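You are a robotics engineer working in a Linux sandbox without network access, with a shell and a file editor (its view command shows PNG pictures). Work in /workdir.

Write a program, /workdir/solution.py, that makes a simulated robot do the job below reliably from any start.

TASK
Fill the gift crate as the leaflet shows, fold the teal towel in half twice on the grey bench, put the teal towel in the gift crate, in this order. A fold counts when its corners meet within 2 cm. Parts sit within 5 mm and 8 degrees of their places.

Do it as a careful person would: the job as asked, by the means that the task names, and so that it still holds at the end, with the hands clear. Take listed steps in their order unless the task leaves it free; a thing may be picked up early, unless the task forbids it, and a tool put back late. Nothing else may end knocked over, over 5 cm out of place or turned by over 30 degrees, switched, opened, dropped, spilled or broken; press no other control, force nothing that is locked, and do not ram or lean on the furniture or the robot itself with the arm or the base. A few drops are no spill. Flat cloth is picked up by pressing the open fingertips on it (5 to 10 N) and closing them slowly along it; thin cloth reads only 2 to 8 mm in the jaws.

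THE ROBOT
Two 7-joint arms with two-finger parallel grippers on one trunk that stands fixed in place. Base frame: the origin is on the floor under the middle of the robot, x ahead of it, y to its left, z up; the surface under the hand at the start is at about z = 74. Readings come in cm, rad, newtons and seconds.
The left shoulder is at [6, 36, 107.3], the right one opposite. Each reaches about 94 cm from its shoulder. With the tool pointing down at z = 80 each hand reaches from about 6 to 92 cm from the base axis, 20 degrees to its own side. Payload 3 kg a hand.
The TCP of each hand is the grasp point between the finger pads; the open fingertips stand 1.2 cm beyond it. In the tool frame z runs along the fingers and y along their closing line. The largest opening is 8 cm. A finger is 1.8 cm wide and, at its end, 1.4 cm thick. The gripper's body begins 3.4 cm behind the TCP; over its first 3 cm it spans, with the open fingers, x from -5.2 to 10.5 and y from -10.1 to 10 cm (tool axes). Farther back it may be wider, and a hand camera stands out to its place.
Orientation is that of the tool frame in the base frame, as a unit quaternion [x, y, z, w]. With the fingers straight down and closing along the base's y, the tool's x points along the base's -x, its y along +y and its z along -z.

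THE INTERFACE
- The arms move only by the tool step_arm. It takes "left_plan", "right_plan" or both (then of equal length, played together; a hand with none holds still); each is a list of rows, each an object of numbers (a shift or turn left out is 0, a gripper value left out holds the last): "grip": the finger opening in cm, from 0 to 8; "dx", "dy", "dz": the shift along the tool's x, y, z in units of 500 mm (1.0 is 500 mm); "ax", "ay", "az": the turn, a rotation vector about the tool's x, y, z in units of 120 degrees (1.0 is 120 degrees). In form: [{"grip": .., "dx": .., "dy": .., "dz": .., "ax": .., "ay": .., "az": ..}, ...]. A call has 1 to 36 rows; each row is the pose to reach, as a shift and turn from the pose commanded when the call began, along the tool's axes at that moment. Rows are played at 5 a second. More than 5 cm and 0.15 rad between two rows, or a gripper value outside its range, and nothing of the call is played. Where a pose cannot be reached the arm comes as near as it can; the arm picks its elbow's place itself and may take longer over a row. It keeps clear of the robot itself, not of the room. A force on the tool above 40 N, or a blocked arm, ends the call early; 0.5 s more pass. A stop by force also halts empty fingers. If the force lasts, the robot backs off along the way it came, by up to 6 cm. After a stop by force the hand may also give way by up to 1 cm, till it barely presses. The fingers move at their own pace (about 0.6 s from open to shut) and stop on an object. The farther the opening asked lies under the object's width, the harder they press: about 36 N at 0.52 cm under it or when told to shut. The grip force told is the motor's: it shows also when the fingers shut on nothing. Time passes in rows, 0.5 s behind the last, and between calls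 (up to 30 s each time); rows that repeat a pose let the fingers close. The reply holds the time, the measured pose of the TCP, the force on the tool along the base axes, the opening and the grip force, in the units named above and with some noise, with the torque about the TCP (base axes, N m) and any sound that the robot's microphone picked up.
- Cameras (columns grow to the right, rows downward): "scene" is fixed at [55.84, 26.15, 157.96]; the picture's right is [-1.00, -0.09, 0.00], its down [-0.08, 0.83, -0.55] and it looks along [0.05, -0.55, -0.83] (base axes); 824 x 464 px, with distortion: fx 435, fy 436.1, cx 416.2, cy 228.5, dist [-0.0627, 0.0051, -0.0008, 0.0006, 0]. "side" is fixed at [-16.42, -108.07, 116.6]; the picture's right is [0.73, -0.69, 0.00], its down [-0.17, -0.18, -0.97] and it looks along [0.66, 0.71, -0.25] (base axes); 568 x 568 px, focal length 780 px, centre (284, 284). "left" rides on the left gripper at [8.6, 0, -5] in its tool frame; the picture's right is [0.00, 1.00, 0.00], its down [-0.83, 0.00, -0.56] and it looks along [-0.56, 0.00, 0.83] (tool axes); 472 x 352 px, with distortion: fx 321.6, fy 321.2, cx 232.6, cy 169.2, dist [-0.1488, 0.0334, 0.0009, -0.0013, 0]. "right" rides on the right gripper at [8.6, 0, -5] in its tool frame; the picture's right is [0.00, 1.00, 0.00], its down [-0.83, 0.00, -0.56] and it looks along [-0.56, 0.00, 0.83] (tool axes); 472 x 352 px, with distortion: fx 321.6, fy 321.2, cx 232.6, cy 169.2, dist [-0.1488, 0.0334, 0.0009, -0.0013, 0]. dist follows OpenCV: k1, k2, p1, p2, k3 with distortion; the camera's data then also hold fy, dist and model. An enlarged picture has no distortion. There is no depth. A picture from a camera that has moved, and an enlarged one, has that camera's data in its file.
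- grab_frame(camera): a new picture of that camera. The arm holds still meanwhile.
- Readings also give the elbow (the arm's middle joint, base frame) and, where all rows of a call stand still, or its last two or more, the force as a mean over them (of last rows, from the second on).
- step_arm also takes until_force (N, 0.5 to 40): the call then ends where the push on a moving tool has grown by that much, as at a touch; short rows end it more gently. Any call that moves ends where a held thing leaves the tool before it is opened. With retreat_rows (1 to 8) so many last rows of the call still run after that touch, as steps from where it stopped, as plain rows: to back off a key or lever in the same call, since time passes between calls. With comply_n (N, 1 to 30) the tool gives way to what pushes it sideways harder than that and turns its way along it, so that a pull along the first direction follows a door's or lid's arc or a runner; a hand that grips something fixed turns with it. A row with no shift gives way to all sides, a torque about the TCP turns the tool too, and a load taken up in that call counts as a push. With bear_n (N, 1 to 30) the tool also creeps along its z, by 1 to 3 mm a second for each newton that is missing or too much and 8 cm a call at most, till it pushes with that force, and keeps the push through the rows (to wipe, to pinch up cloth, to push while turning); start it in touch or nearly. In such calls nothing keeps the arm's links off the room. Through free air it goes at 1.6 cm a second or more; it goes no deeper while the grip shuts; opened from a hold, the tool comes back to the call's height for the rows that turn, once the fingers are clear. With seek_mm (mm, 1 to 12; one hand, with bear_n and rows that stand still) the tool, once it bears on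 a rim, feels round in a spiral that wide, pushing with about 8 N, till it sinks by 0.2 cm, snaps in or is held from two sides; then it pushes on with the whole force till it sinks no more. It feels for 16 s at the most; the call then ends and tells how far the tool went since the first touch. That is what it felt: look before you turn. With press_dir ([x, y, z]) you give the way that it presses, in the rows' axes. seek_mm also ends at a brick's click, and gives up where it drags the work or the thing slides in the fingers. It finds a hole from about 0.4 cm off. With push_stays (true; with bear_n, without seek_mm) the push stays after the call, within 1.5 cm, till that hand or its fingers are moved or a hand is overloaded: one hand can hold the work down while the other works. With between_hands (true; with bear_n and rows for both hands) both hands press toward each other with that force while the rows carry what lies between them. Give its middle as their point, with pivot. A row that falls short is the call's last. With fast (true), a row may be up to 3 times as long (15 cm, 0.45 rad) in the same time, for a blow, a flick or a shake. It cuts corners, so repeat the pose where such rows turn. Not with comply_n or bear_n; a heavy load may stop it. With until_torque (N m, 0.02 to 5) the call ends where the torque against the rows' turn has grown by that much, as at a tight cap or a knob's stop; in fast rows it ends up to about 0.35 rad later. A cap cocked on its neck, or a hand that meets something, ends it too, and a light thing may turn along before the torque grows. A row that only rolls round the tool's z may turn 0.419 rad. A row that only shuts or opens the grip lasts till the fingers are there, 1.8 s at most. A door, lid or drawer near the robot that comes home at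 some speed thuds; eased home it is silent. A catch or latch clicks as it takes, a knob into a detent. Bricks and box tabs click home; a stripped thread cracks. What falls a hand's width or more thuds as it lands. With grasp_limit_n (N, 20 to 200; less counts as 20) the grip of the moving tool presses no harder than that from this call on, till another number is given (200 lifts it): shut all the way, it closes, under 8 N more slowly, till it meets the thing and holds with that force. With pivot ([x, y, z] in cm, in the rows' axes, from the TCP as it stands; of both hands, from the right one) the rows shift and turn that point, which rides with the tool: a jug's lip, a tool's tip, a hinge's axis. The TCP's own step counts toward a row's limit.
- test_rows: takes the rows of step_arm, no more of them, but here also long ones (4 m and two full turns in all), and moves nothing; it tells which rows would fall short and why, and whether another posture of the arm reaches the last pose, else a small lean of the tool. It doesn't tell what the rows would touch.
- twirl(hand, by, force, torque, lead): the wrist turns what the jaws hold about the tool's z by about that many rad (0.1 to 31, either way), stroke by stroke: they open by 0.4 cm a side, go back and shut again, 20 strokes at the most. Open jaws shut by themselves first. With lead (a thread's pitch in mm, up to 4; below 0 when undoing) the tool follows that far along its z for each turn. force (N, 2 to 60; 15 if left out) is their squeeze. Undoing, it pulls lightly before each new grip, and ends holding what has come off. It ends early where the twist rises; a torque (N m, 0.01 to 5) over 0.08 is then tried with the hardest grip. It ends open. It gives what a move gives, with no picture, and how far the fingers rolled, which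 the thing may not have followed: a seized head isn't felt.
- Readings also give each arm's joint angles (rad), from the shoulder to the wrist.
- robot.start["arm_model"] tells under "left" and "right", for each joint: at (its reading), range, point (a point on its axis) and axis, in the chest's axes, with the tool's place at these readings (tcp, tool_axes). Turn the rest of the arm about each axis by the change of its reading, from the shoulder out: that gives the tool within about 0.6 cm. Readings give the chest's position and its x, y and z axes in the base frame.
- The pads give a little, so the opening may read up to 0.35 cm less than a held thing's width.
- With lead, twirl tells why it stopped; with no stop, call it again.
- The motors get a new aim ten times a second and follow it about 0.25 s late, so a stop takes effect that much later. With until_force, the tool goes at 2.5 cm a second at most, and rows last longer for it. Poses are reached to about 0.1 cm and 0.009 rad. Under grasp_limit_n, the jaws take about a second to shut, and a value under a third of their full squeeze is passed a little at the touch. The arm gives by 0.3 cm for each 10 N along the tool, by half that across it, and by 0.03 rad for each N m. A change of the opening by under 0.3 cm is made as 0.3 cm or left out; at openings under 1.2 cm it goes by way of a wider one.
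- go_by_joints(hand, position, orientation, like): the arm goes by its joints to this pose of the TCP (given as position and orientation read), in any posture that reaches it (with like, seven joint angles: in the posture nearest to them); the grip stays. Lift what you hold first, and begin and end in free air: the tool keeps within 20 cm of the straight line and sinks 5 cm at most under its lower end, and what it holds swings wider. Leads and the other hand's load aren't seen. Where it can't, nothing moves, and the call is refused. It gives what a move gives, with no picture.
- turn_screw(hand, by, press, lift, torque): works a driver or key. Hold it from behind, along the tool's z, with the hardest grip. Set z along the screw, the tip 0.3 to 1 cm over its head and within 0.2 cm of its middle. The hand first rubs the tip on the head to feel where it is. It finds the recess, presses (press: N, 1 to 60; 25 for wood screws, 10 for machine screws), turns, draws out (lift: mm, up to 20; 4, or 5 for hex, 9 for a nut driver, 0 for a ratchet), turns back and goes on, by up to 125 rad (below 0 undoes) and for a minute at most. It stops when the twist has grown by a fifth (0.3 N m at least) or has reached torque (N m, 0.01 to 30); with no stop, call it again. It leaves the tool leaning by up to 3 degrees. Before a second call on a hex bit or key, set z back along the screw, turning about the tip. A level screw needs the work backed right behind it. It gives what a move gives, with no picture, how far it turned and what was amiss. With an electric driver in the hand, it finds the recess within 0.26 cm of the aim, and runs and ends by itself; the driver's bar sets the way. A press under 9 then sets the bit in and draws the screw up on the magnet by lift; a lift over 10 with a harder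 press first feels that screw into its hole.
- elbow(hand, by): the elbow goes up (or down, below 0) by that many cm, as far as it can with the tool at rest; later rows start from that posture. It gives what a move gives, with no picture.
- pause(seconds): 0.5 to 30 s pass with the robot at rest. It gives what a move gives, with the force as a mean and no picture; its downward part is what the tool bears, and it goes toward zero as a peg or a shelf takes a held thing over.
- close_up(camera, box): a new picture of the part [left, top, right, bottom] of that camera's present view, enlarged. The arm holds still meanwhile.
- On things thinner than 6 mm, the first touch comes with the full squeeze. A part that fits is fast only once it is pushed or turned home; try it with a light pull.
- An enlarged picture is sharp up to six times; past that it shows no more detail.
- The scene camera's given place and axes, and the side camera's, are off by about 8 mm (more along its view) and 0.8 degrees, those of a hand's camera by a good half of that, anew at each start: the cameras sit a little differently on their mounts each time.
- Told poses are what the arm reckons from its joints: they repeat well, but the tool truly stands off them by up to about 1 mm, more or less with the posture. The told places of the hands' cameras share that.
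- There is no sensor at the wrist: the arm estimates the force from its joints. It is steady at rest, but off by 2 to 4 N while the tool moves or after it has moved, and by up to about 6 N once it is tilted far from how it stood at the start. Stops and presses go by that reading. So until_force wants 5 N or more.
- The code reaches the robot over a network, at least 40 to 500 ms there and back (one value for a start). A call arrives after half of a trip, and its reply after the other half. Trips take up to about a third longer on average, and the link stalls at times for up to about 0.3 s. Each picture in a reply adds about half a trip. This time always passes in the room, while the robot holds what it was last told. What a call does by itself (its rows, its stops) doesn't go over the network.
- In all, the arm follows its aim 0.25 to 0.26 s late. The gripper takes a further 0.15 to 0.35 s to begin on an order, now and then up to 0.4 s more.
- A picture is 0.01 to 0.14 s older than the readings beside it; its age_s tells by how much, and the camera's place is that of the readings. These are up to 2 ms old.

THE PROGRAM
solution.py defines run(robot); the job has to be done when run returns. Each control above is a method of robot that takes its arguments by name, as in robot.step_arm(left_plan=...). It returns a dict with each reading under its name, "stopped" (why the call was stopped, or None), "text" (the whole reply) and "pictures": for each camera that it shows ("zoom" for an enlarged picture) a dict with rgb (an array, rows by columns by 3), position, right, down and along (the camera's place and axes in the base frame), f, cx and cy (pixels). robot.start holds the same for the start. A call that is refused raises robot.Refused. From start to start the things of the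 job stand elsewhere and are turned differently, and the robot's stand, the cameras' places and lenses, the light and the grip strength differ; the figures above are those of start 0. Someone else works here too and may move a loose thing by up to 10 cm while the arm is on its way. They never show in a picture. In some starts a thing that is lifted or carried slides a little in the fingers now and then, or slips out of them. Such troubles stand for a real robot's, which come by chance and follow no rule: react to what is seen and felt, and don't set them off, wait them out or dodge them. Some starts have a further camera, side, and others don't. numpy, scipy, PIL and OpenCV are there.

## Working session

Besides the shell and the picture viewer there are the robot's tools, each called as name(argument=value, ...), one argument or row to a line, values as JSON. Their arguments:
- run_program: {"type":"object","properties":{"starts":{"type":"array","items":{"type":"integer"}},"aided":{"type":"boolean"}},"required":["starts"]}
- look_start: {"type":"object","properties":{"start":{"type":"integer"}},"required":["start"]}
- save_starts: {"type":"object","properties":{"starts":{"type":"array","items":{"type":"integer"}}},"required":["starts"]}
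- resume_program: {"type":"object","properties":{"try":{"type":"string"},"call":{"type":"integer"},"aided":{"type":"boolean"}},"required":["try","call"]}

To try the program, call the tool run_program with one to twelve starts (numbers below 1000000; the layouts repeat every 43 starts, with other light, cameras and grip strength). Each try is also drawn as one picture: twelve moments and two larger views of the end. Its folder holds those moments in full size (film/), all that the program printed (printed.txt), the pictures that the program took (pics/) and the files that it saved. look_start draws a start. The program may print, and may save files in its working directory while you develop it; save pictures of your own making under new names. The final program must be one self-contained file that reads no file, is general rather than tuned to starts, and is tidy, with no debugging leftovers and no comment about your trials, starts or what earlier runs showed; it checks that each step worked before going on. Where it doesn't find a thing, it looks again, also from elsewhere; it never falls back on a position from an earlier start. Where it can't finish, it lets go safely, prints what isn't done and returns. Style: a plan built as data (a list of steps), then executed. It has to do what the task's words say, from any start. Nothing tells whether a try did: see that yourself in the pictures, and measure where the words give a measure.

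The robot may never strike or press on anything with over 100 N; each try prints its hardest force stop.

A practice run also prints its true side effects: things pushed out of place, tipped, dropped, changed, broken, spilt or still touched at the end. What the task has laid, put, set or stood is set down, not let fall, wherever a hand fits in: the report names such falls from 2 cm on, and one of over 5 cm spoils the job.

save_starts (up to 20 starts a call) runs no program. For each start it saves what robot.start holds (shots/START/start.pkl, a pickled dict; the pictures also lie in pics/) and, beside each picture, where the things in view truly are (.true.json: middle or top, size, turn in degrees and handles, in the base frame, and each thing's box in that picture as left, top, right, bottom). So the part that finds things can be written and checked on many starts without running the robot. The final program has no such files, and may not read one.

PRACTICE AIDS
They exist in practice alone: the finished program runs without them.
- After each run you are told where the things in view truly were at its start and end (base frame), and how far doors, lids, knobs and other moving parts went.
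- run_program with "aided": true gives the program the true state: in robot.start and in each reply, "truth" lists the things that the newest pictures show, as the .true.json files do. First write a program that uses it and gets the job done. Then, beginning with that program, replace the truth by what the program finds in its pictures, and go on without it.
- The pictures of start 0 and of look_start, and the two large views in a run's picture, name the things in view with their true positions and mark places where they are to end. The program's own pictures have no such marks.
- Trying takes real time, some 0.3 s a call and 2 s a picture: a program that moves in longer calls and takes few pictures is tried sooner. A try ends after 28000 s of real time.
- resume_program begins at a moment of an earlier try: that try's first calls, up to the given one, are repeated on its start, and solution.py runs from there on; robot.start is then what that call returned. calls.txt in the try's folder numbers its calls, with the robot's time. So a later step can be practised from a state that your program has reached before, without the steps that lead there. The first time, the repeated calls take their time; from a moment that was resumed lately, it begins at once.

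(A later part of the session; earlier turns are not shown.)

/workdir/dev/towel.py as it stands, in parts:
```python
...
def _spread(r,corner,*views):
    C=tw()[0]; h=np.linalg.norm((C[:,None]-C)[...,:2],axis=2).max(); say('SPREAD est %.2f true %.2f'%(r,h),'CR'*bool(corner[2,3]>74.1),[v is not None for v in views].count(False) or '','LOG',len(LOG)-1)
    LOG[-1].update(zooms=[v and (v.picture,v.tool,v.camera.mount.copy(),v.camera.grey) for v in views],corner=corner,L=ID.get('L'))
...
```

run_program(
  starts=[130,133,138,140,146,150,152,157,158,163,165,169],
  aided=true,
)

```text
start 130: the program ran to its end; ended at 2095 s after 1041 calls; force stops 0; side effects: none; picture: runs/073_start130/film.png
truly, at the start (base frame, cm): gift crate middle [62.8, -23.7, 76.5], turned -91.0 degrees; small shampoo bottle middle [67.9, -50.4, 78.8], turned -92.0 degrees; small body wash bottle middle [73.7, -47.4, 78.8], turned -92.0 degrees; small lotion bottle middle [68.1, -44.0, 78.8], turned -92.0 degrees; hand cream jar middle [51.4, -43.8, 76.6], turned -92.0 degrees; guest soap carton middle [62.3, -46.9, 77.5], turned -92.0 degrees; lip balm middle [46.3, -38.5, 77.3], turned -130.0 degrees; scent roller middle [57.3, -42.5, 78.4], turned -92.0 degrees; nail brush carton middle [57.0, -49.2, 77.0], turned -92.0 degrees; gift card middle [79.0, -47.6, 78.9], turned -92.0 degrees; teal towel middle [62.0, 2.9, 76.3], its own corners [[55.3, 0.0, 76.5], [60.5, 7.3, 74.3], [55.0, 5.0, 74.3], [72.1, -6.3, 74.3]], 24% lying open; grey bench top [83.5, -38.5, 74.0], turned -90.0 degrees; gift crate top [56.3, -23.6, 74.6], turned -91.0 degrees; toiletries holder middle [64.1, -47.0, 75.7], turned -92.0 degrees
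truly, at the end (base frame, cm): gift crate middle [62.8, -23.7, 76.5], turned -91.0 degrees; small shampoo bottle middle [75.5, -15.8, 79.4], turned 3.0 degrees; small body wash bottle middle [75.4, -20.6, 79.4], turned -136.0 degrees; small lotion bottle middle [75.3, -25.5, 79.4], turned -25.0 degrees; hand cream jar middle [75.2, -31.2, 77.2], turned -73.0 degrees; guest soap carton middle [69.4, -16.8, 78.1], turned 89.0 degrees; lip balm middle [69.3, -22.0, 78.3], turned -62.0 degrees; scent roller middle [69.3, -25.6, 79.0], turned -20.0 degrees; nail brush carton middle [69.2, -30.8, 77.6], turned -90.0 degrees; gift card middle [79.4, -24.0, 81.3], turned -91.0 degrees; teal towel middle [57.1, -22.7, 75.9], its own corners [[65.1, -16.8, 74.9], [65.0, -16.9, 77.2], [65.5, -17.1, 75.9], [64.6, -16.6, 75.5]], 25% lying open; grey bench top [83.5, -38.5, 74.0], turned -90.0 degrees; gift crate top [56.3, -23.6, 74.6], turned -91.0 degrees; toiletries holder middle [64.1, -47.0, 75.7], turned -92.0 degrees
All steps were carried out.

start 133: the program ran to its end; ended at 853 s after 417 calls; force stops 0; side effects: none; picture: runs/073_start133/film.png
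truly, at the start (base frame, cm): gift crate middle [65.6, -15.5, 76.5], turned -89.0 degrees; small shampoo bottle middle [67.9, -37.7, 78.8], turned -90.0 degrees; small body wash bottle middle [73.6, -34.5, 78.8], turned -90.0 degrees; small lotion bottle middle [67.9, -31.3, 78.8], turned -90.0 degrees; hand cream jar middle [51.2, -31.8, 76.6], turned -90.0 degrees; guest soap carton middle [62.2, -34.5, 77.5], turned -90.0 degrees; lip balm middle [61.7, -43.1, 77.3], turned 137.0 degrees; scent roller middle [57.0, -30.3, 78.4], turned -90.0 degrees; nail brush carton middle [57.0, -37.0, 77.0], turned -90.0 degrees; gift card middle [78.9, -34.5, 78.9], turned -90.0 degrees; teal towel middle [62.9, 13.9, 76.4], its own corners [[55.1, 8.0, 74.6], [60.6, 17.4, 74.3], [56.6, 14.3, 74.3], [72.8, 8.2, 74.3]], 21% lying open; gift crate top [59.1, -15.6, 74.6], turned -89.0 degrees; toiletries holder middle [64.1, -34.5, 75.7], turned -90.0 degrees
truly, at the end (base frame, cm): gift crate middle [65.6, -15.5, 76.5], turned -89.0 degrees; small shampoo bottle middle [77.9, -7.2, 79.4], turned -1.0 degrees; small body wash bottle middle [78.1, -12.1, 79.4], turned -153.0 degrees; small lotion bottle middle [78.1, -17.0, 79.4], turned -22.0 degrees; hand cream jar middle [78.3, -22.8, 77.2], turned -124.0 degrees; guest soap carton middle [72.0, -8.5, 78.1], turned -89.0 degrees; lip balm middle [72.0, -13.7, 78.3], turned 167.0 degrees; scent roller middle [72.1, -17.2, 79.0], turned -73.0 degrees; nail brush carton middle [72.2, -22.6, 77.6], turned -89.0 degrees; gift card middle [82.2, -15.3, 81.3], turned -89.0 degrees; teal towel middle [58.4, -14.3, 75.9], its own corners [[50.8, -7.8, 76.3], [51.1, -8.4, 77.5], [50.7, -7.9, 74.9], [50.9, -7.9, 75.7]],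 25% lying open; gift crate top [59.1, -15.6, 74.6], turned -89.0 degrees
All steps were carried out.

start 138: the program ran to its end; ended at 1418 s after 766 calls; force stops 0; side effects: none; picture: runs/073_start138/film.png
truly, at the start (base frame, cm): gift crate middle [70.6, -18.8, 76.5], turned -92.0 degrees; small shampoo bottle middle [72.9, -42.7, 78.8], turned -90.0 degrees; small body wash bottle middle [78.6, -39.5, 78.8], turned -90.0 degrees; small lotion bottle middle [72.9, -36.3, 78.8], turned -90.0 degrees; hand cream jar middle [56.2, -36.8, 76.6], turned -90.0 degrees; guest soap carton middle [67.2, -39.5, 77.5], turned -90.0 degrees; lip balm middle [51.1, -36.8, 77.3], turned 114.0 degrees; scent roller middle [62.0, -35.3, 78.4], turned -90.0 degrees; nail brush carton middle [62.0, -42.0, 77.0], turned -90.0 degrees; gift card middle [83.9, -39.5, 78.9], turned -90.0 degrees; teal towel middle [69.2, 9.8, 76.2], its own corners [[62.9, 6.6, 75.8], [67.6, 13.0, 74.2], [61.8, 13.6, 74.3], [81.2, 1.5, 74.4]], 24% lying open; grey bench top [88.5, -33.5, 74.0], turned -90.0 degrees; gift crate top [64.1, -18.6, 74.6], turned -92.0 degrees
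truly, at the end (base frame, cm): gift crate middle [70.6, -18.8, 76.5], turned -92.0 degrees; small shampoo bottle middle [83.2, -11.1, 79.4], turned -127.0 degrees; small body wash bottle middle [83.3, -16.0, 79.4], turned -139.0 degrees; small lotion bottle middle [83.0, -20.8, 79.4], turned -30.0 degrees; hand cream jar middle [82.8, -26.5, 77.2], turned -75.0 degrees; guest soap carton middle [77.2, -12.1, 78.1], turned 88.0 degrees; lip balm middle [77.2, -17.3, 78.3], turned 123.0 degrees; scent roller middle [77.0, -20.9, 79.0], turned -31.0 degrees; nail brush carton middle [76.8, -26.0, 77.6], turned -91.0 degrees; gift card middle [87.1, -19.3, 81.3], turned -91.0 degrees; teal towel middle [63.8, -17.7, 75.9], its own corners [[56.9, -10.8, 75.5], [56.3, -10.5, 76.0], [56.4, -11.4, 76.8], [57.3, -11.0, 74.9]], 26% lying open; grey bench top [88.5, -33.5, 74.0], turned -90.0 degrees; gift crate top [64.1, -18.6, 74.6], turned -92.0 degrees
All steps were carried out.

start 140: the program ran to its end; ended at 648 s after 376 calls; force stops 0; side effects: none; picture: runs/073_start140/film.png
truly, at the start (base frame, cm): gift crate middle [60.1, -19.5, 76.5], turned -90.0 degrees; small shampoo bottle middle [62.9, -42.7, 78.8], turned -90.0 degrees; small body wash bottle middle [68.6, -39.5, 78.8], turned -90.0 degrees; small lotion bottle middle [62.9, -36.3, 78.8], turned -90.0 degrees; hand cream jar middle [40.1, -37.6, 76.2], turned -62.0 degrees; guest soap carton middle [57.2, -39.5, 77.5], turned -90.0 degrees; lip balm middle [52.0, -41.2, 77.7], turned 98.0 degrees; scent roller middle [52.0, -35.3, 78.4], turned -90.0 degrees; nail brush carton middle [46.3, -47.9, 76.6], turned -13.0 degrees; gift card middle [73.9, -39.5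, 78.9], turned -90.0 degrees; teal towel middle [59.9, 5.2, 76.1], its own corners [[54.9, -0.2, 75.9], [56.9, 8.3, 74.2], [52.3, 4.7, 74.3], [72.3, -1.6, 74.4]], 24% lying open; gift crate top [53.6, -19.5, 74.6], turned -90.0 degrees; toiletries holder middle [59.1, -39.5, 75.7], turned -90.0 degrees
truly, at the end (base frame, cm): gift crate middle [60.1, -19.5, 76.5], turned -90.0 degrees; small shampoo bottle middle [72.8, -11.5, 79.4], turned 0.0 degrees; small body wash bottle middle [72.6, -16.5, 79.4], turned -148.0 degrees; small lotion bottle middle [72.6, -21.4, 79.4], turned -79.0 degrees; hand cream jar middle [72.6, -27.0, 77.2], turned -52.0 degrees; guest soap carton middle [66.6, -12.6, 78.1], turned 90.0 degrees; lip balm middle [66.6, -17.8, 78.3], turned 59.0 degrees; scent roller middle [66.6, -21.4, 79.0], turned -33.0 degrees; nail brush carton middle [66.6, -26.7, 77.6], turned 90.0 degrees; gift card middle [76.7, -19.6, 81.3], turned -90.0 degrees; teal towel middle [54.3, -19.0, 75.9], its own corners [[61.7, -12.7, 75.4], [61.3, -13.1, 74.9], [62.0, -13.0, 76.7], [62.3, -12.1, 75.9]], 26% lying open; grey bench top [78.5, -33.5, 74.0], turned -90.0 degrees; gift crate top [53.6, -19.5, 74.6], turned -90.0 degrees; toiletries holder middle [59.1, -39.5, 75.7], turned -90.0 degrees
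All steps were carried out.

start 146: the program ran to its end; ended at 1129 s after 639 calls; force stops 0; side effects: none; picture: runs/073_start146/film.png
truly, at the start (base frame, cm): gift crate middle [74.8, -19.1, 76.5], turned -87.0 degrees; small shampoo bottle middle [77.9, -42.7, 78.8], turned -90.0 degrees; small body wash bottle middle [83.6, -39.5, 78.8], turned -90.0 degrees; small lotion bottle middle [77.9, -36.3, 78.8], turned -90.0 degrees; hand cream jar middle [61.2, -36.8, 76.6], turned -90.0 degrees; guest soap carton middle [72.2, -39.5, 77.5], turned -90.0 degrees; lip balm middle [65.3, -47.8, 77.3], turned 84.0 degrees; scent roller middle [67.0, -35.3, 78.4], turned -90.0 degrees; nail brush carton middle [60.0, -48.1, 76.6], turned -160.0 degrees; gift card middle [88.9, -39.5, 78.9], turned -90.0 degrees; teal towel middle [75.3, 7.6, 76.2], its own corners [[68.3, 5.6, 76.4], [74.4, 11.8, 74.2], [67.7, 9.8, 74.3], [85.5, -2.9, 74.3]], 24% lying open; gift crate top [68.4, -19.5, 74.6], turned -87.0 degrees; toiletries holder middle [74.0, -39.5, 75.7], turned -90.0 degrees
truly, at the end (base frame, cm): gift crate middle [75.3, -19.7, 76.5], turned -85.0 degrees; small shampoo bottle middle [86.9, -10.6, 79.4], turned -115.0 degrees; small body wash bottle middle [87.5, -15.4, 79.4], turned -52.0 degrees; small lotion bottle middle [87.8, -20.2, 79.4], turned -22.0 degrees; hand cream jar middle [88.3, -25.9, 77.2], turned -95.0 degrees; guest soap carton middle [81.1, -12.2, 78.1], turned 95.0 degrees; lip balm middle [81.6, -17.4, 78.3], turned 111.0 degrees; scent roller middle [81.9, -21.0, 79.0], turned -19.0 degrees; nail brush carton middle [82.4, -26.2, 77.6], turned -85.0 degrees; gift card middle [91.8, -18.2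, 81.3], turned -85.0 degrees; teal towel middle [68.3, -19.6, 75.9], its own corners [[59.9, -14.5, 75.4], [59.5, -13.8, 75.9], [59.6, -14.8, 76.7], [60.9, -14.6, 74.9]], 26% lying open; grey bench top [93.5, -33.5, 74.0], turned -90.0 degrees; gift crate top [68.8, -20.2, 74.6], turned -85.0 degrees
All steps were carried out.

start 150: the program ran to its end; ended at 707 s after 388 calls; force stops 0; side effects: none; picture: runs/073_start150/film.png
truly, at the start (base frame, cm): gift crate middle [55.2, -5.2, 76.5], turned -87.0 degrees; small shampoo bottle middle [57.9, -27.7, 78.8], turned -90.0 degrees; small body wash bottle middle [63.6, -24.5, 78.8], turned -90.0 degrees; small lotion bottle middle [57.9, -21.3, 78.8], turned -90.0 degrees; hand cream jar middle [41.2, -21.8, 76.6], turned -90.0 degrees; guest soap carton middle [52.2, -24.5, 77.5], turned -90.0 degrees; lip balm middle [41.2, -28.5, 77.7], turned -90.0 degrees; scent roller middle [47.0, -20.3, 78.4], turned -90.0 degrees; nail brush carton middle [47.0, -27.0, 77.0], turned -90.0 degrees; gift card middle [68.9, -24.5, 78.9], turned -90.0 degrees; teal towel middle [51.1, 26.4, 76.1], its own corners [[48.2, 15.6, 74.4], [48.9, 29.4, 74.2], [44.3, 30.4, 74.9], [60.8, 16.9, 74.3]], 25% lying open; grey bench top [73.5, -18.5, 74.0], turned -90.0 degrees; gift crate top [48.7, -5.5, 74.6], turned -87.0 degrees; toiletries holder middle [54.0, -24.5, 75.7], turned -90.0 degrees; gift set leaflet middle [87.4, -6.6, 87.3], turned -85.0 degrees
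truly, at the end (base frame, cm): gift crate middle [55.1, -5.1, 76.5], turned -87.0 degrees; small shampoo bottle middle [67.2, 3.5, 79.4], turned -1.0 degrees; small body wash bottle middle [67.4, -1.3, 79.4], turned -154.0 degrees; small lotion bottle middle [67.6, -6.2, 79.4], turned -23.0 degrees; hand cream jar middle [67.9, -11.9, 77.2], turned -121.0 degrees; guest soap carton middle [61.3, 2.1, 78.1], turned -87.0 degrees; lip balm middle [61.5, -3.1, 78.3], turned -91.0 degrees; scent roller middle [61.6, -6.7, 79.0], turned -43.0 degrees; nail brush carton middle [62.0, -12.0, 77.6], turned -88.0 degrees; gift card middle [71.7, -4.4, 81.3], turned -87.0 degrees; teal towel middle [49.1, -4.6, 75.9], its own corners [[56.1, 2.7, 76.1], [57.0, 1.6, 77.1], [56.2, 1.9, 74.9], [55.9, 2.1, 75.4]], 26% lying open; grey bench top [73.5, -18.5, 74.0], turned -90.0 degrees; gift crate top [48.6, -5.4, 74.6], turned -87.0 degrees
All steps were carried out.

start 152: the program ran to its end; ended at 665 s after 365 calls; force stops 0; side effects: none; picture: runs/073_start152/film.png
truly, at the start (base frame, cm): gift crate middle [53.2, -18.8, 76.5], turned 94.0 degrees; small shampoo bottle middle [52.9, -42.7, 78.8], turned -90.0 degrees; small body wash bottle middle [58.6, -39.5, 78.8], turned -90.0 degrees; small lotion bottle middle [52.9, -36.3, 78.8], turned -90.0 degrees; hand cream jar middle [36.2, -36.8, 76.6], turned -90.0 degrees; guest soap carton middle [47.2, -39.5, 77.5], turned -90.0 degrees; lip balm middle [43.5, -47.5, 77.3], turned -144.0 degrees; scent roller middle [42.0, -35.3, 78.4], turned -90.0 degrees; nail brush carton middle [42.0, -42.0, 77.0], turned -90.0 degrees; gift card middle [63.9, -39.5, 78.9], turned -90.0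 degrees; teal towel middle [53.3, 12.2, 76.2], its own corners [[46.5, 9.5, 77.3], [52.4, 16.5, 74.2], [45.9, 14.2, 74.3], [61.2, 1.1, 74.3]], 24% lying open; grey bench top [68.5, -33.5, 74.0], turned -90.0 degrees; gift crate top [59.7, -18.3, 74.6], turned 94.0 degrees; toiletries holder middle [49.1, -39.5, 75.7], turned -90.0 degrees; gift set leaflet middle [83.9, -27.5, 87.3], turned -89.0 degrees
truly, at the end (base frame, cm): gift crate middle [53.2, -18.8, 76.5], turned 94.0 degrees; small shampoo bottle middle [41.3, -27.8, 79.4], turned 14.0 degrees; small body wash bottle middle [41.0, -22.9, 79.4], turned -129.0 degrees; small lotion bottle middle [40.7, -18.0, 79.4], turned -35.0 degrees; hand cream jar middle [40.3, -12.3, 77.2], turned -48.0 degrees; guest soap carton middle [47.2, -26.3, 78.1], turned 94.0 degrees; lip balm middle [46.8, -21.0, 78.3], turned -106.0 degrees; scent roller middle [46.6, -17.4, 79.0], turned 6.0 degrees; nail brush carton middle [46.3, -12.2, 77.6], turned 94.0 degrees; gift card middle [36.6, -19.9, 81.3], turned -86.0 degrees; teal towel middle [59.8, -17.0, 75.9], its own corners [[66.7, -10.1, 75.0], [66.3, -9.8, 75.5], [66.8, -9.5, 76.3], [67.4, -10.9, 76.5]], 27% lying open; grey bench top [68.5, -33.5, 74.0], turned -90.0 degrees; gift crate top [59.7, -18.4, 74.6], turned 94.0 degrees; toiletries holder middle [49.1, -39.5, 75.7], turned -90.0 degrees
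All steps were carried out.

start 157: the program ran to its end; ended at 826 s after 422 calls; force stops 0; side effects: none; picture: runs/073_start157/film.png
truly, at the start (base frame, cm): gift crate middle [70.1, -24.3, 76.5], turned -86.0 degrees; small shampoo bottle middle [72.9, -47.7, 78.8], turned -90.0 degrees; small body wash bottle middle [78.6, -44.5, 78.8], turned -90.0 degrees; small lotion bottle middle [72.9, -41.3, 78.8], turned -90.0 degrees; hand cream jar middle [56.2, -41.8, 76.6], turned -90.0 degrees; guest soap carton middle [67.2, -44.5, 77.5], turned -90.0 degrees; lip balm middle [66.3, -51.6, 77.3], turned 179.0 degrees; scent roller middle [62.0, -40.3, 78.4], turned -90.0 degrees; nail brush carton middle [62.0, -47.0, 77.0], turned -90.0 degrees; gift card middle [83.9, -44.5, 78.9], turned -90.0 degrees; teal towel middle [70.8, 10.5, 76.1], its own corners [[64.0, 8.7, 76.5], [69.7, 14.9, 74.3], [62.9, 13.8, 74.3], [78.9, -0.8, 74.3]], 24% lying open; gift crate top [63.6, -24.7, 74.6], turned -86.0 degrees
truly, at the end (base frame, cm): gift crate middle [70.1, -24.3, 76.5], turned -86.0 degrees; small shampoo bottle middle [82.1, -15.4, 79.4], turned 12.0 degrees; small body wash bottle middle [82.3, -20.1, 79.4], turned -134.0 degrees; small lotion bottle middle [82.7, -25.1, 79.4], turned -74.0 degrees; hand cream jar middle [83.0, -30.7, 77.2], turned -44.0 degrees; guest soap carton middle [76.1, -16.9, 78.1], turned 94.0 degrees; lip balm middle [76.5, -22.1, 78.3], turned -131.0 degrees; scent roller middle [76.6, -25.8, 79.0], turned -19.0 degrees; nail brush carton middle [77.0, -30.8, 77.6], turned -86.0 degrees; gift card middle [86.6, -23.1, 81.3], turned -86.0 degrees; teal towel middle [64.0, -23.8,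 76.0], its own corners [[71.0, -17.1, 74.9], [71.5, -17.1, 77.1], [71.1, -17.1, 76.1], [71.1, -17.1, 75.5]], 25% lying open; grey bench top [88.5, -38.5, 74.0], turned -90.0 degrees; gift crate top [63.6, -24.7, 74.6], turned -86.0 degrees
All steps were carried out.

start 158: the program ran to its end; ended at 1760 s after 853 calls; force stops 0; side effects: none; picture: runs/073_start158/film.png
truly, at the start (base frame, cm): gift crate middle [44.3, 5.5, 76.5], turned -90.0 degrees; small shampoo bottle middle [47.9, -17.7, 78.8], turned -90.0 degrees; small body wash bottle middle [60.7, -21.9, 78.4], turned -25.0 degrees; small lotion bottle middle [47.9, -11.3, 78.8], turned -90.0 degrees; hand cream jar middle [31.2, -11.8, 76.6], turned -90.0 degrees; guest soap carton middle [42.2, -14.5, 77.5], turned -90.0 degrees; lip balm middle [29.0, -23.3, 77.3], turned 68.0 degrees; scent roller middle [37.0, -10.3, 78.4], turned -90.0 degrees; nail brush carton middle [37.0, -17.0, 77.0], turned -90.0 degrees; gift card middle [58.9, -14.5, 78.9], turned -90.0 degrees; teal towel middle [51.7, 40.7, 76.3], its own corners [[44.7, 37.8, 76.4], [49.4, 45.0, 74.3], [44.3, 42.6, 74.3], [61.0, 31.8, 74.3]], 23% lying open; grey bench top [63.5, -8.5, 74.0], turned -90.0 degrees; gift crate top [37.8, 5.5, 74.6], turned -90.0 degrees; toiletries holder middle [44.0, -14.5, 75.7], turned -90.0 degrees; gift set leaflet middle [79.3, -9.6, 87.3], turned -94.0 degrees
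truly, at the end (base frame, cm): gift crate middle [44.3, 5.5, 76.5], turned -90.0 degrees; small shampoo bottle middle [56.7, 13.6, 79.4], turned -31.0 degrees; small body wash bottle middle [56.7, 8.6, 79.4], turned 87.0 degrees; small lotion bottle middle [56.8, 3.8, 79.4], turned -14.0 degrees; hand cream jar middle [56.8, -2.0, 77.2], turned -100.0 degrees; guest soap carton middle [50.8, 12.5, 78.1], turned -90.0 degrees; lip balm middle [50.8, 7.2, 78.3], turned 49.0 degrees; scent roller middle [50.7, 3.5, 79.0], turned -63.0 degrees; nail brush carton middle [50.7, -1.6, 77.6], turned -90.0 degrees; gift card middle [61.1, 5.4, 81.3], turned -90.0 degrees; teal towel middle [37.5, 5.9, 75.9], its own corners [[29.9, 11.6, 75.4], [29.4, 12.6, 75.5], [29.4, 12.0, 76.6], [30.2, 11.4, 74.9]], 26% lying open; grey bench top [63.5, -8.5, 74.0], turned -90.0 degrees; gift crate top [37.8, 5.5, 74.6], turned -90.0 degrees; yellow t-shirt middle [45.8, -80.6, 77.2], its own corners (two of the hem, then the upper outer ends) [[37.9, -81.0, 74.1], [45.1, -80.2, 74.1], [50.7, -90.4, 74.1], [40.3, -72.9, 74.1]], the middle of its top edge [54.2, -82.9, 74.5], 20% lying open
All steps were carried out.

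start 163: the program ran to its end; ended at 894 s after 429 calls; force stops 0; side effects: none; picture: runs/073_start163/film.png
truly, at the start (base frame, cm): gift crate middle [64.5, -24.5, 76.5], turned -90.0 degrees; small shampoo bottle middle [67.9, -47.7, 78.8], turned -90.0 degrees; small body wash bottle middle [73.6, -44.5, 78.8], turned -90.0 degrees; small lotion bottle middle [67.9, -41.3, 78.8], turned -90.0 degrees; hand cream jar middle [51.2, -41.8, 76.6], turned -90.0 degrees; guest soap carton middle [62.2, -44.5, 77.5], turned -90.0 degrees; lip balm middle [48.7, -52.2, 77.3], turned 9.0 degrees; scent roller middle [57.0, -40.3, 78.4], turned -90.0 degrees; nail brush carton middle [57.0, -47.0, 77.0], turned -90.0 degrees; gift card middle [78.9, -44.5, 78.9], turned -90.0 degrees; teal towel middle [66.5, 9.8, 76.2], its own corners [[60.3, 4.7, 75.6], [63.6, 12.8, 74.2], [58.9, 12.5, 75.0], [78.5, 1.9, 74.4]], 22% lying open; grey bench top [83.5, -38.5, 74.0], turned -90.0 degrees; gift crate top [58.0, -24.5, 74.6], turned -90.0 degrees; toiletries holder middle [64.1, -44.5, 75.7], turned -90.0 degrees
truly, at the end (base frame, cm): gift crate middle [64.4, -24.5, 76.5], turned -90.0 degrees; small shampoo bottle middle [77.0, -16.4, 79.4], turned 13.0 degrees; small body wash bottle middle [76.9, -21.3, 79.4], turned -147.0 degrees; small lotion bottle middle [76.8, -26.2, 79.4], turned -25.0 degrees; hand cream jar middle [76.9, -31.8, 77.2], turned -69.0 degrees; guest soap carton middle [70.9, -17.5, 78.1], turned 90.0 degrees; lip balm middle [70.8, -22.7, 78.3], turned 52.0 degrees; scent roller middle [70.9, -26.4, 79.0], turned -26.0 degrees; nail brush carton middle [70.9, -31.5, 77.6], turned -90.0 degrees; gift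 card middle [81.0, -24.4, 81.3], turned -90.0 degrees; teal towel middle [58.4, -23.3, 75.9], its own corners [[65.5, -16.7, 75.6], [66.0, -16.8, 74.9], [66.5, -17.9, 76.7], [65.8, -16.4, 76.1]], 26% lying open; grey bench top [83.5, -38.5, 74.0], turned -90.0 degrees; gift crate top [57.9, -24.5, 74.6], turned -90.0 degrees; toiletries holder middle [64.1, -44.5, 75.7], turned -90.0 degrees
All steps were carried out.

start 165: the program ran to its end; ended at 719 s after 437 calls; force stops 0; side effects: none; picture: runs/073_start165/film.png
truly, at the start (base frame, cm): gift crate middle [60.7, -24.0, 76.5], turned -86.0 degrees; small shampoo bottle middle [62.9, -47.7, 78.8], turned -90.0 degrees; small body wash bottle middle [68.6, -44.5, 78.8], turned -90.0 degrees; small lotion bottle middle [62.9, -41.3, 78.8], turned -90.0 degrees; hand cream jar middle [46.2, -41.8, 76.6], turned -90.0 degrees; guest soap carton middle [57.2, -44.5, 77.5], turned -90.0 degrees; lip balm middle [41.2, -48.5, 77.3], turned 83.0 degrees; scent roller middle [52.0, -40.3, 78.4], turned -90.0 degrees; nail brush carton middle [47.6, -51.7, 76.6], turned 173.0 degrees; gift card middle [73.9, -44.5, 78.9], turned -90.0 degrees; teal towel middle [64.5, 3.7, 76.3], its own corners [[58.9, -5.4, 75.2], [62.1, 7.9, 74.3], [57.6, 5.1, 74.3], [75.2, -4.9, 74.3]], 24% lying open; grey bench top [78.5, -38.5, 74.0], turned -90.0 degrees; gift crate top [54.2, -24.5, 74.6], turned -86.0 degrees; toiletries holder middle [59.1, -44.5, 75.7], turned -90.0 degrees
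truly, at the end (base frame, cm): gift crate middle [60.7, -24.0, 76.5], turned -86.0 degrees; small shampoo bottle middle [72.5, -15.1, 79.4], turned 20.0 degrees; small body wash bottle middle [73.0, -20.0, 79.4], turned -133.0 degrees; small lotion bottle middle [73.2, -24.8, 79.4], turned -23.0 degrees; hand cream jar middle [73.8, -30.4, 77.2], turned -46.0 degrees; guest soap carton middle [66.7, -16.6, 78.1], turned 94.0 degrees; lip balm middle [67.0, -21.9, 78.3], turned 125.0 degrees; scent roller middle [67.3, -25.4, 79.0], turned -20.0 degrees; nail brush carton middle [67.7, -30.7, 77.6], turned -86.0 degrees; gift card middle [77.2, -22.7, 81.3], turned -86.0 degrees; teal towel middle [54.1, -23.7, 75.9], its own corners [[60.8, -16.2, 76.1], [60.9, -16.7, 75.5], [60.8, -16.5, 74.9], [60.9, -17.0, 77.2]], 24% lying open; grey bench top [78.5, -38.5, 74.0], turned -90.0 degrees; gift crate top [54.2, -24.5, 74.6], turned -86.0 degrees; toiletries holder middle [59.1, -44.5, 75.7], turned -90.0 degrees
All steps were carried out.

start 169: the program ran to its end; ended at 1828 s after 1049 calls; force stops 0; side effects: none; picture: runs/073_start169/film.png
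truly, at the start (base frame, cm): gift crate middle [64.4, -13.9, 76.5], turned -90.0 degrees; small shampoo bottle middle [67.9, -37.7, 78.8], turned -90.0 degrees; small body wash bottle middle [73.6, -34.5, 78.8], turned -90.0 degrees; small lotion bottle middle [67.9, -31.3, 78.8], turned -90.0 degrees; hand cream jar middle [51.2, -31.8, 76.6], turned -90.0 degrees; guest soap carton middle [62.2, -34.5, 77.5], turned -90.0 degrees; lip balm middle [47.0, -42.4, 77.3], turned 120.0 degrees; scent roller middle [57.0, -30.3, 78.4], turned -90.0 degrees; nail brush carton middle [57.0, -37.0, 77.0], turned -90.0 degrees; gift card middle [78.9, -34.5, 78.9], turned -90.0 degrees; teal towel middle [62.0, 17.0, 76.4], its own corners [[55.0, 8.2, 74.4], [60.2, 20.7, 74.3], [55.2, 18.1, 74.3], [71.2, 8.2, 74.3]], 22% lying open; grey bench top [83.5, -28.5, 74.0], turned -90.0 degrees; gift crate top [57.9, -13.9, 74.6], turned -90.0 degrees; toiletries holder middle [64.1, -34.5, 75.7], turned -90.0 degrees
truly, at the end (base frame, cm): gift crate middle [64.2, -14.0, 76.5], turned -90.0 degrees; small shampoo bottle middle [76.8, -5.9, 79.4], turned -1.0 degrees; small body wash bottle middle [76.7, -10.8, 79.4], turned -157.0 degrees; small lotion bottle middle [76.7, -15.6, 79.4], turned -23.0 degrees; hand cream jar middle [76.8, -21.3, 77.2], turned -79.0 degrees; guest soap carton middle [70.8, -7.0, 78.1], turned -90.0 degrees; lip balm middle [70.7, -12.2, 78.3], turned 148.0 degrees; scent roller middle [70.8, -15.9, 79.0], turned -41.0 degrees; nail brush carton middle [70.7, -21.1, 77.6], turned -90.0 degrees; gift card middle [80.8, -14.0, 81.3], turned -90.0 degrees; teal towel middle [58.7, -13.6, 76.0], its own corners [[66.9, -7.2, 76.2], [66.5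, -7.4, 75.6], [66.0, -8.0, 74.9], [66.0, -7.2, 76.8]], 26% lying open; grey bench top [83.5, -28.5, 74.0], turned -90.0 degrees; gift crate top [57.7, -14.0, 74.6], turned -90.0 degrees
All steps were carried out.
```

```bash
cd /workdir && cp -r src bak/src12 && ls runs/073_start130 && for d in runs/073*; do echo "$(basename $d): $(grep -E 'SPREAD|SPOILED|LOST|PUT DOWN|not picked|STOP|SEEK|no hover' $d/trace.txt | cut -d' ' -f2- | sed -e 's/SPREAD est //; s/ true /\//; s/ *LOG.*//; s/SPOILED the towel.s corners lie.*/X/; s/SPOILED the towel/X/; s/STOP .*left the.*/slip/' | cut -c1-60 | tr '\n' ';' | tr -s ' ') lifts $(grep -c stretch $d/trace.txt) shoves $(grep -c SHOVED $d/trace.txt) hung $(grep -c hung $d/trace.txt)"; done; grep -h " R F2" runs/073*/trace.txt | wc -l
```

```text
calls.txt
film
film.png
log.pkl
pics
printed.txt
q.pkl
solution.py
trace.txt
073_start130: 1.81/1.71;X;2.58/2.20;X; slip; PUT DOWN;0.95/1.21;0.73/1.03 CR; lifts 12 shoves 5 hung 7
073_start133: 1.50/1.00;1.11/0.67 CR; lifts 2 shoves 3 hung 0
073_start138: 2.49/2.44;X;1.33/1.34;0.95/1.12 CR; lifts 9 shoves 5 hung 1
073_start140: 1.37/1.35;1.02/1.41 CR; lifts 2 shoves 1 hung 0
073_start146:  SEEK ;3.05/3.09;X;1.71/1.78;0.92/1.61 CR; lifts 4 shoves 7 hung 2
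073_start150: 1.71/1.49;1.65/1.42 CR; lifts 7 shoves 1 hung 0
073_start152: 1.63/1.61;1.49/1.56 CR; lifts 2 shoves 1 hung 0
073_start157: 0.75/0.81;0.36/0.50 CR; lifts 3 shoves 2 hung 0
073_start158: 1.86/2.36;X; STOP ['hover'] stopped in row 25 (left hand): the arm was ; no hover;1.71/1.41 1;0.63/1.44 CR; lifts 9 shoves 9 hung 1
073_start163: 1.51/1.30;1.64/1.66 CR; lifts 3 shoves 3 hung 0
073_start165:  slip; LOST nail brus 0.0;1.35/1.22;1.23/0.81 CR; lifts 3 shoves 2 hung 0
073_start169:  STOP ['bring'] stopped in row 3 (right hand): it sank and ; SEEK stopped in row 3 (right hand): it sank and bears agai;2.03/1.61;X; slip; PUT DOWN;2.07/1.84;X;1.62/1.22;0.90/1.20 CR; lifts 15 shoves 6 hung 2
70
```

```bash
cd /workdir && grep -B4 -A4 "STOP \['hover" runs/073_start158/trace.txt | cut -c1-330; grep site runs/073_start158/trace.txt; n=$(grep "STOP \['hover" runs/073_start158/trace.txt | cut -d'|' -f1); head -c 600 runs/073_start158/calls.txt; sed -n "$((n+0)),$((n+3))p" runs/073_start158/calls.txt | cut -c1-400
```

```text
543|1186   SHOVED 147/147 [-12.73  -8.07]
546|1192   still wound left
548|1194 see L1 area 518 [26.38 29.64] gap 11.4 open 0.61 top 77.2 LOG 77
548|1194 chose -19.8 (-1, -1, 6.0) [('l', -1, 12, 12, 179), ('r', 1, 24, 6, 179)] 
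549|1203   STOP ['hover'] stopped in row 25 (left hand): the arm was blocked (arm near the other arm); the commanded pose is now the mea ([39.51, 63.53, 89.03], [13.4, 41.39, 138.61], [-0.4, -0.6, 0.2]) ([24.99, 29.8, 89.18], [23.5, -15.0, 125.08], [4.4, -0.1, -2.1])
549|1203   q3 right 0.8 ['hover'] st ey-15 tw-15
549|1203   no hover
550|1204   elbow right
551|1205   elbow right
167|350 site [23. 37.] -0 front [23.24  5.41] -0.1 [True, True]
1 1.9 s step_arm
2 2.2 s grab_frame
3 4.2 s step_arm
4 4.5 s grab_frame
5 7.3 s step_arm
6 10.3 s step_arm
7 10.6 s grab_frame
8 14.3 s step_arm
9 14.6 s grab_frame
10 17.5 s step_arm
11 17.9 s grab_frame
12 19.6 s go_by_joints
13 21.8 s step_arm
14 22.1 s grab_frame
15 25.1 s step_arm
16 25.5 s grab_frame
17 27.8 s step_arm
18 28.1 s grab_frame
19 31.2 s step_arm
20 31.5 s grab_frame
21 39.4 s step_arm
22 39.7 s grab_frame
23 40.2 s test_rows
24 40.5 s test_rows
25 41.4 s step_arm
26 44.3 s step_arm
27 46.2 s step_arm
28 47.6 s step_arm
29 50.8 s step_arm
30 51.1 s grab_frame
31 52.6 s step_a549 1125.5 s step_arm
550 1127.3 s step_arm
551 1128.9 s step_arm
552 1130.5 s step_arm
```

```bash
cd /workdir && for s in 130; do grep -E "see L|chose|stretch|hung|SPOILED|no option|PUT|SPREAD|STOP" runs/073_start$s/trace.txt | cut -c1-110 | sed -e 's/\[(.*//' | awk '{$1="";printf "%s |", $0; if ($0 ~ /stretch|hung|SPOILED|FORCED|shove|PUT/) print ""}' | sed -e 's/see L1 area//g; s/top [0-9.]*//g' | cut -c1-170 | grep -v "L4"; done
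```

```text
  206 [14.27 22.52] gap 6.1 open 0.24  LOG 44 |  205 [14.23 22.44] gap 6.1 open 0.24  LOG 47 | chose -12.6 (-1, 1, 1.0) | stretch 17.6 22.8 |
  542 [26.72 28.83] gap 11.0 open 0.63  LOG 48 | chose -22.8 (-1, 1, 6.0) | stretch 23.7 24.0 |
  861 [29.69 30.15] gap 0.9 open 1.0  LOG 49 | chose 2.0 far -2 |  861 [29.76 30.03] gap 0.9 open 1.0  LOG 50 | chose 2.0 far -2 | see L2 area 431 [14.85 30.73] gap 1.4 o
  234 [15.63 16.09] gap 1.2 open 0.27  LOG 67 | chose 0.2 None | hung |
  165 [12.67 16.21] gap 2.3 open 0.19  LOG 68 | no option | chose 0.2 None | hung |
  282 [17.17 21.94] gap 6.1 open 0.33  LOG 69 | chose -13.0 (-1, -1, 1.0) | stretch 18.2 30.3 |
  270 [11.62 33.24] gap 6.4 open 0.32  LOG 70 | chose -14.1 (-1, -1, 1.0) | stretch 20.3 22.8 |
  442 [21.29 25.44] gap 9.0 open 0.51  LOG 71 | chose -15.4 (-1, 1, 1.0) | stretch 20.2 19.9 |
  850 [29.6 30.37] gap 1.4 open 0.98  LOG 72 | chose -21.2 (-1, -1, 6.0) | stretch 24.3 23.6 |
  871 [29.98 30.12] gap 0.8 open 1.0  LOG 73 | chose 3.0 far -2 |  872 [30.06 30.08] gap 0.9 open 1.0  LOG 74 | chose 2.6 far -2 | see L2 area 437 [15.12 30.74] gap 1.2 o
  232 [15.35 16.08] gap 1.1 open 0.27  LOG 91 | chose 0.2 None | hung |
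  163 [13.64 15.28] gap 2.6 open 0.2  LOG 92 | no option | chose 0.2 None | hung |
  174 [15.05 15.7 ] gap 4.3 open 0.21  LOG 93 | no option | chose 0.2 None | hung |
  172 [14.11 15.3 ] gap 2.7 open 0.2  LOG 94 | no option | chose 0.2 None | hung |
  258 [13.93 28.32] gap 5.3 open 0.29  LOG 95 | chose -12.8 shove |
  282 [17.74 24.76] gap 10.6 open 0.33  LOG 96 | chose -17.0 (-1, -1, 1.0) | stretch 23.7 26.5 |
  270 [14.19 30.59] gap 7.0 open 0.31  LOG 97 | chose -16.6 (-1, 1, 1.0) | STOP ['carry'] stopped in row 2 (right hand): the held thing left the tool; the commanded pose 
  282 [14.8 30. ] gap 6.7 open 0.33  LOG 98 | chose -21.6 (-1, -1, 6.0) | stretch 25.1 26.6 |
  280 [14.19 31.07] gap 5.7 open 0.33  LOG 99 | chose -14.5 (-1, 1, 1.0) |  289 [13.97 29.63] gap 5.6 open 0.34  LOG 100 | chose -21.3 (-1, -1, 6.0) | stretch 24.8 27.3 |
  305 [14.42 30.06] gap 5.9 open 0.35  LOG 101 | chose -13.9 (-1, 1, 1.0) | stretch 25.4 33.0 |
  316 [16.11 33.17] gap 7.9 open 0.38  LOG 102 | chose 0.2 None | hung |
  286 [15.31 30.29] gap 9.7 open 0.33  LOG 103 | chose -20.2 shove |
  276 [14.48 30.5 ] gap 6.5 open 0.33  LOG 104 | chose -21.5 (-1, -1, 6.0) | stretch 25.7 26.4 |
  553 [29.15 29.35] gap 16.1 open 0.65  LOG 105 | chose -20.2 (-1, 1, 6.0) | stretch 24.6 25.1 |
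  868 [29.9 30.06] gap 0.6 open 0.99  LOG 106 | chose 2.9 far -1 |  869 [29.99 30.04] gap 0.6 open 0.99  LOG 107 | chose 2.8 far -2 | see L2 area 436 [15.03 30.4 ] gap 0.
```

```bash
cd /workdir; cat src/a_core.py
```

```text
"""Fills the gift crate, folds the teal towel twice and lays it in the crate.

Lengths are in cm, angles in degrees, and poses are 4 x 4 matrices in the base frame.
"""
from collections import namedtuple
from contextlib import suppress
from functools import lru_cache
from itertools import combinations, permutations, product

import cv2
import numpy as np
from scipy.spatial.transform import Rotation

BENCH_Z = 74.0
HANDS = ("left", "right")
SIGN = {"left": 1, "right": -1}
SHOULDER = {"left": np.array([6.0, 36.0, 107.3]), "right": np.array([6.0, -36.0, 107.3])}
UP = np.array([0.0, 0.0, 1.0])
FINGERS_DOWN = np.diag([-1.0, 1.0, -1.0])
TIP = 1.2                                   # fingertips beyond the TCP
LENS = np.array([8.6, 0.0, -5.0])           # hand camera, tool frame
SIGHT = np.array([-0.48, 0.0, 0.877])       # where it sees best


class Failed(Exception):
    """A step cannot be finished."""


# ---------------------------------------------------------------- geometry

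def unit(v):
    v = np.asarray(v, float)
    return v / np.maximum(np.linalg.norm(v, axis=-1, keepdims=True), 1e-9)


def length(v):
    return float(np.linalg.norm(v))


def wrap(angle, period=360.0):
    return (angle + period / 2) % period - period / 2


def bearing(v):
    return float(np.degrees(np.arctan2(v[1], v[0])))


def heading(angle):
    return np.array([np.cos(np.radians(angle)), np.sin(np.radians(angle))])


def spin(vector):
    """Rotation matrix of a rotation vector in rad."""
    return cv2.Rodrigues(np.asarray(vector, float))[0]


def spin_vector(matrix):
    return Rotation.from_matrix(matrix).as_rotvec()


def about(axis, angle):
    return spin(np.eye(3)["xyz".index(axis)] * np.radians(angle))


def pose(position=(0, 0, 0), axes=np.eye(3)):
    out = np.eye(4)
    out[:3, :3], out[:3, 3] = axes, position
    return out


def standing(xy, z, yaw):
    return pose([xy[0], xy[1], z], about("z", yaw))


def tool_axes(yaw, pitch=0.0, roll=0.0):
    """Fingers down with the camera looking toward yaw; pitch leans the fingers that way."""
    return about("z", yaw) @ about("x", roll) @ about("y", -pitch) @ FINGERS_DOWN


def shifted(frame, shift):
    return pose(frame[:3, 3] + shift, frame[:3, :3])


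def at_height(frame, z):
    return shifted(frame, UP * (z - frame[2, 3]))


def apply(frame, points):
    return np.asarray(points, float) @ frame[:3, :3].T + frame[:3, 3]


def apply_each(frames, points):
    return points @ frames[:, :3, :3].transpose(0, 2, 1) + frames[:, None, :3, 3]


def invert(frame):
    return pose(-frame[:3, :3].T @ frame[:3, 3], frame[:3, :3].T)


def yaw_of(frame):
    return bearing(frame[:3, 0])


def tilt_of(frame):
    return float(np.degrees(np.arccos(np.clip(frame[2, 2], -1, 1))))


# ---------------------------------------------------------------- shapes of the things

Solid = namedtuple("Solid", "round centre half colour bevel")


def box(x, y, z, colour):
    span = np.sort(np.array([x, y, z], float), axis=1)
    return Solid(False, span.mean(1), (span[:, 1] - span[:, 0]) / 2, colour, 0.0)


def cylinder(radius, z, colour, bevel=0.0, at=(0.0, 0.0)):
    return Solid(True, np.array([*at, (z[0] + z[1]) / 2]),
                 np.array([radius, radius, (z[1] - z[0]) / 2]), colour, bevel)


def carton(thick, wide, tall, colour):
    return [box((-thick / 2, thick / 2), (-wide / 2, wide / 2), (0, tall), colour)]


def bottle(colour):
    return [cylinder(1.6, (0, 5.5), colour, 0.25), cylinder(1.6, (5.5, 7.15), colour, 0.9),
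            cylinder(1.1, (7.15, 8.8), "cap", 0.15)]


class Body:
    """A rigid thing made of boxes and cylinders; its origin is the middle of its underside."""

    def __init__(self, name, solids, frame=None, rims=()):
        self.name, self.solids, self.pose, self.rims = name, solids, frame, list(rims)
        self.round = solids[0].round
        self.half = solids[0].half
        self.height = max(s.centre[2] + s.half[2] for s in solids)

    def at(self, frame):
        return Body(self.name, self.solids, frame, self.rims)

    @property
    def middle(self):
        return apply(self.pose, UP * self.height / 2)

    def turned(self, axes):
        """The pose after a turn about the middle, given in the body's own axes."""
        return self.pose @ pose(UP * self.height / 2, axes) @ pose(-UP * self.height / 2)

    def distance(self, points):
        """Signed distance of the points from the surface."""
        local = apply(invert(self.pose), points)
        nearest = np.inf
        for solid in self.solids:
            p = np.abs(local - solid.centre)
            if solid.round:
                q = np.stack([np.hypot(p[..., 0], p[..., 1]), p[..., 2]], -1) - solid.half[1:]
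            else:
                q = p - solid.half
            outside = np.linalg.norm(np.maximum(q, 0), axis=-1)
            nearest = np.minimum(nearest, outside + np.minimum(q.max(-1), 0))
        return nearest


# name: solids, place in the crate (x toward the card slot, y to the left), place in the holder
Part = namedtuple("Part", "solids seat stock")
PARTS = {
    "gift card": Part(carton(0.3, 6.0, 9.0, "orange"), (16.6, 0.0, 2.8), (14.8, 0.0)),
    "hand cream jar": Part([cylinder(2.2, (0, 4.4), "pink", 0.25)], (12.48, -7.4, 1.0), (-12.9, 2.7)),
    "lotion bottle": Part(bottle("white"), (12.48, -1.7, 1.0), (3.8, 3.2)),
    "body wash bottle": Part(bottle("black"), (12.48, 3.2, 1.0), (9.5, 0.0)),
    "shampoo bottle": Part(bottle("green"), (12.48, 8.1, 1.0), (3.8, -3.2)),
    "nail brush carton": Part(carton(2.0, 5.6, 5.2, "blue"), (6.47, -7.1, 1.0), (-7.1, -2.5)),
    "lip balm": Part([cylinder(0.95, (0, 6.6), "red", 0.15)], (6.47, 1.7, 1.0), (-12.9, -4.0)),
    "scent roller": Part([cylinder(0.95, (0, 8.0), "purple", 0.15)], (6.47, -1.9, 1.0), (-7.1, 4.2)),
    "soap carton": Part(carton(2.2, 5.8, 6.2, "yellow"), (6.47, 7.0, 1.0), (-1.9, 0.0)),
}
CARD = "gift card"
SEAM = {"hand cream jar": 1.1, "lip balm": 2.05, "scent roller": 2.0}       # below the top
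CRATE_FLOOR, INSERT_TOP, CRATE_TOP = 0.6, 3.0, 5.0
BAY = np.array([[-16.7, -10.5], [3.7, 10.5]])       # the towel's compartment
HOLDER_FLOOR, HOLDER_TOP = 0.4, 1.6


def pocket(part, xy, z, play, colour):
    """The rim of the pocket that takes the part."""
    foot = part.solids[0]
    return Solid(foot.round, np.array([*xy, z]), (foot.half + play) * (1, 1, 0), colour, 0.0)


def make_crate():
    walls = (0, CRATE_TOP)
    solids = [box((-17.3, 15.9), (-11.1, 11.1), (0, CRATE_FLOOR), "wood"),
              box((-17.3, 15.9), (-11.1, -10.5), walls, "wood"),
              box((-17.3, 15.9), (10.5, 11.1), walls, "wood"),
              box((-17.3, -16.7), (-11.1, 11.1), walls, "wood"),
              box((15.3, 15.9), (-11.1, 11.1), walls, "wood"),
              box((15.9, 17.3), (-4.0, 4.0), walls, "wood"),
              box((3.7, 4.27), (-10.5, 10.5), (0, 3.6), "wood"),
              box((4.27, 15.3), (-10.5, 10.5), (0, INSERT_TOP), "insert")]
    rims = [pocket(part, part.seat[:2], 2.76, 0.08, "insert") for name, part in PARTS.items() if name != CARD]
    return Body("gift crate", solids, rims=rims)


def make_holder():
    solids = [box((-15.85, 15.85), (-5.8, 5.8), (0, HOLDER_TOP), "holder"),
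              box((13.85, 15.85), (-5.8, 5.8), (0, 3.4), "holder")]
    rims = [pocket(part, part.stock, HOLDER_TOP, 0.2, "holder") for name, part in PARTS.items() if name != CARD]
    return Body("holder", solids, rims=rims)


def make_hand(opening, frame=np.eye(4), slack=0.0):
    solids = [box((-2.2, 2.2), (-10.1, 10.1), (-5.0, -3.4), "hand"),
              box((-3.2, 3.2), (-10.1, 10.1), (-11.0, -5.0), "hand"),
              box((-5.7, -3.2), (-2.0, 2.0), (-9.2, -4.6), "hand"),
              box((7.2, 11.8), (-1.8, 1.8), (-10.0, -5.2), "hand"),
              box((-4.5, 4.5), (-4.5, 4.5), (-20.0, -11.0), "hand")]
    for side, (z, thick) in product((-1, 1), (((-0.2, TIP), 1.45), ((-1.5, -0.2), 2.0), ((-3.4, -1.5), 2.8))):
        solids.append(box((-0.9, 0.9), (side * opening / 2, side * (opening / 2 + thick)), z, "hand"))
    if slack:
        solids = [s._replace(half=s.half + slack) for s in solids[5:]]
    return Body("hand", solids, frame)


@lru_cache(None)
def hand_skin(opening):
    """Points on the faces of the hand that can lead a move, in the tool frame."""
    points = []
    for solid in make_hand(opening).solids:
        step = 0.45 if solid.half[0] < 1 else 1.0 if solid.centre[2] > -11 else 1.8
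        axes = [np.linspace(-h, h, int(np.ceil(2 * h / step)) + 1) for h in solid.half]
        grid = np.stack(np.meshgrid(*axes), -1).reshape(-1, 3)
        leading = np.isclose(np.abs(grid[:, 0]), solid.half[0]) | np.isclose(grid[:, 2], solid.half[2])
        points.append(grid[leading] + solid.centre)
    return np.vstack(points)


@lru_cache(None)
def skin_of(name):
    """Evenly spread points on a thing's surface with their normals, areas and colours."""
    body = make_crate() if name == "gift crate" else Body(name, PARTS[name].solids)
    step = 2.2 if name == "gift crate" else 0.33 * (body.half[1] * body.height) ** 0.4
    patches = []

    def spread(half):
        count = max(1, round(2 * half / step))
        return (np.arange(count) * 2 + 1 - count) * half / count, 2 * half / count

    for solid in body.solids:
        (xs, dx), (ys, dy), (zs, dz) = (spread(half) for half in solid.half)
        if solid.round:
            arcs, arc = spread(np.pi * solid.half[0])
            ring = [np.append(heading(np.degrees(a / solid.half[0])), 0) for a in arcs]
            found = [(out * solid.half[0] + UP * z, out, arc * dz) for out, z in product(ring, zs)]
            found += [(np.array([x, y, end * solid.half[2]]), UP * end, dx * dy)
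                      for x, y, end in product(xs, ys, (-1, 1)) if np.hypot(x, y) < solid.half[0]]
        else:
            found = []
            for axis, end in product(range(3), (-1, 1)):
                spans = [[end * solid.half[k]] if k == axis else span for k, span in enumerate((xs, ys, zs))]
                area = dx * dy * dz / (dx, dy, dz)[axis]
                found += [(np.array(point), np.eye(3)[axis] * end, area) for point in product(*spans)]
        patches += [(point + solid.centre, normal, area, solid.colour) for point, normal, area in found]
    points, normals, areas, colours = (np.array(column) for column in zip(*patches))
    bare = body.at(np.eye(4)).distance(points + 0.05 * normals) > 0.02
    if name == "gift crate":
        bare &= normals[:, 2] > 0.5
    return points[bare], normals[bare], areas[bare], colours[bare]


def hit_depth(solid, origin, rays):
    """How far each ray goes until it meets the solid (body frame)."""
    origin = origin - solid.centre
    with np.errstate(all="ignore"):
        a, b = (-solid.half - origin) / rays, (solid.half - origin) / rays
        near, far = np.minimum(a, b), np.maximum(a, b)
        if solid.round:
            square, along = (rays[:, :2] ** 2).sum(1), rays[:, :2] @ origin[:2]
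            root = np.sqrt(along ** 2 - square * (origin[:2] @ origin[:2] - solid.half[0] ** 2))
            near[:, :2], far[:, :2] = ((-along - root) / square)[:, None], ((root - along) / square)[:, None]
        enter, leave = near.max(1), far.min(1)
        return np.where((enter < leave) & (enter > 0), enter, np.inf)


def cast(bodies, origin, rays):
    """Depth, colour name and body number (-1: the bench) of what each ray meets first."""
    depth = np.where(rays[:, 2] < -1e-6, (BENCH_Z - origin[2]) / np.minimum(rays[:, 2], -1e-6), 1e3)
    colour, owner = np.full(len(rays), "bench", "U8"), np.full(len(rays), -1)
    for number, body in enumerate(bodies):
        start, local = apply(invert(body.pose), origin), rays @ body.pose[:3, :3]
        for solid in body.solids:
            way = solid.centre - start
            near = np.flatnonzero((local @ way) ** 2 > way @ way - solid.half @ solid.half)
            if len(near):
                hit = hit_depth(solid, start, local[near])
                first = hit < depth[near]
                near = near[first]
                depth[near], colour[near], owner[near] = hit[first], solid.colour, number
    return depth, colour, owner
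```

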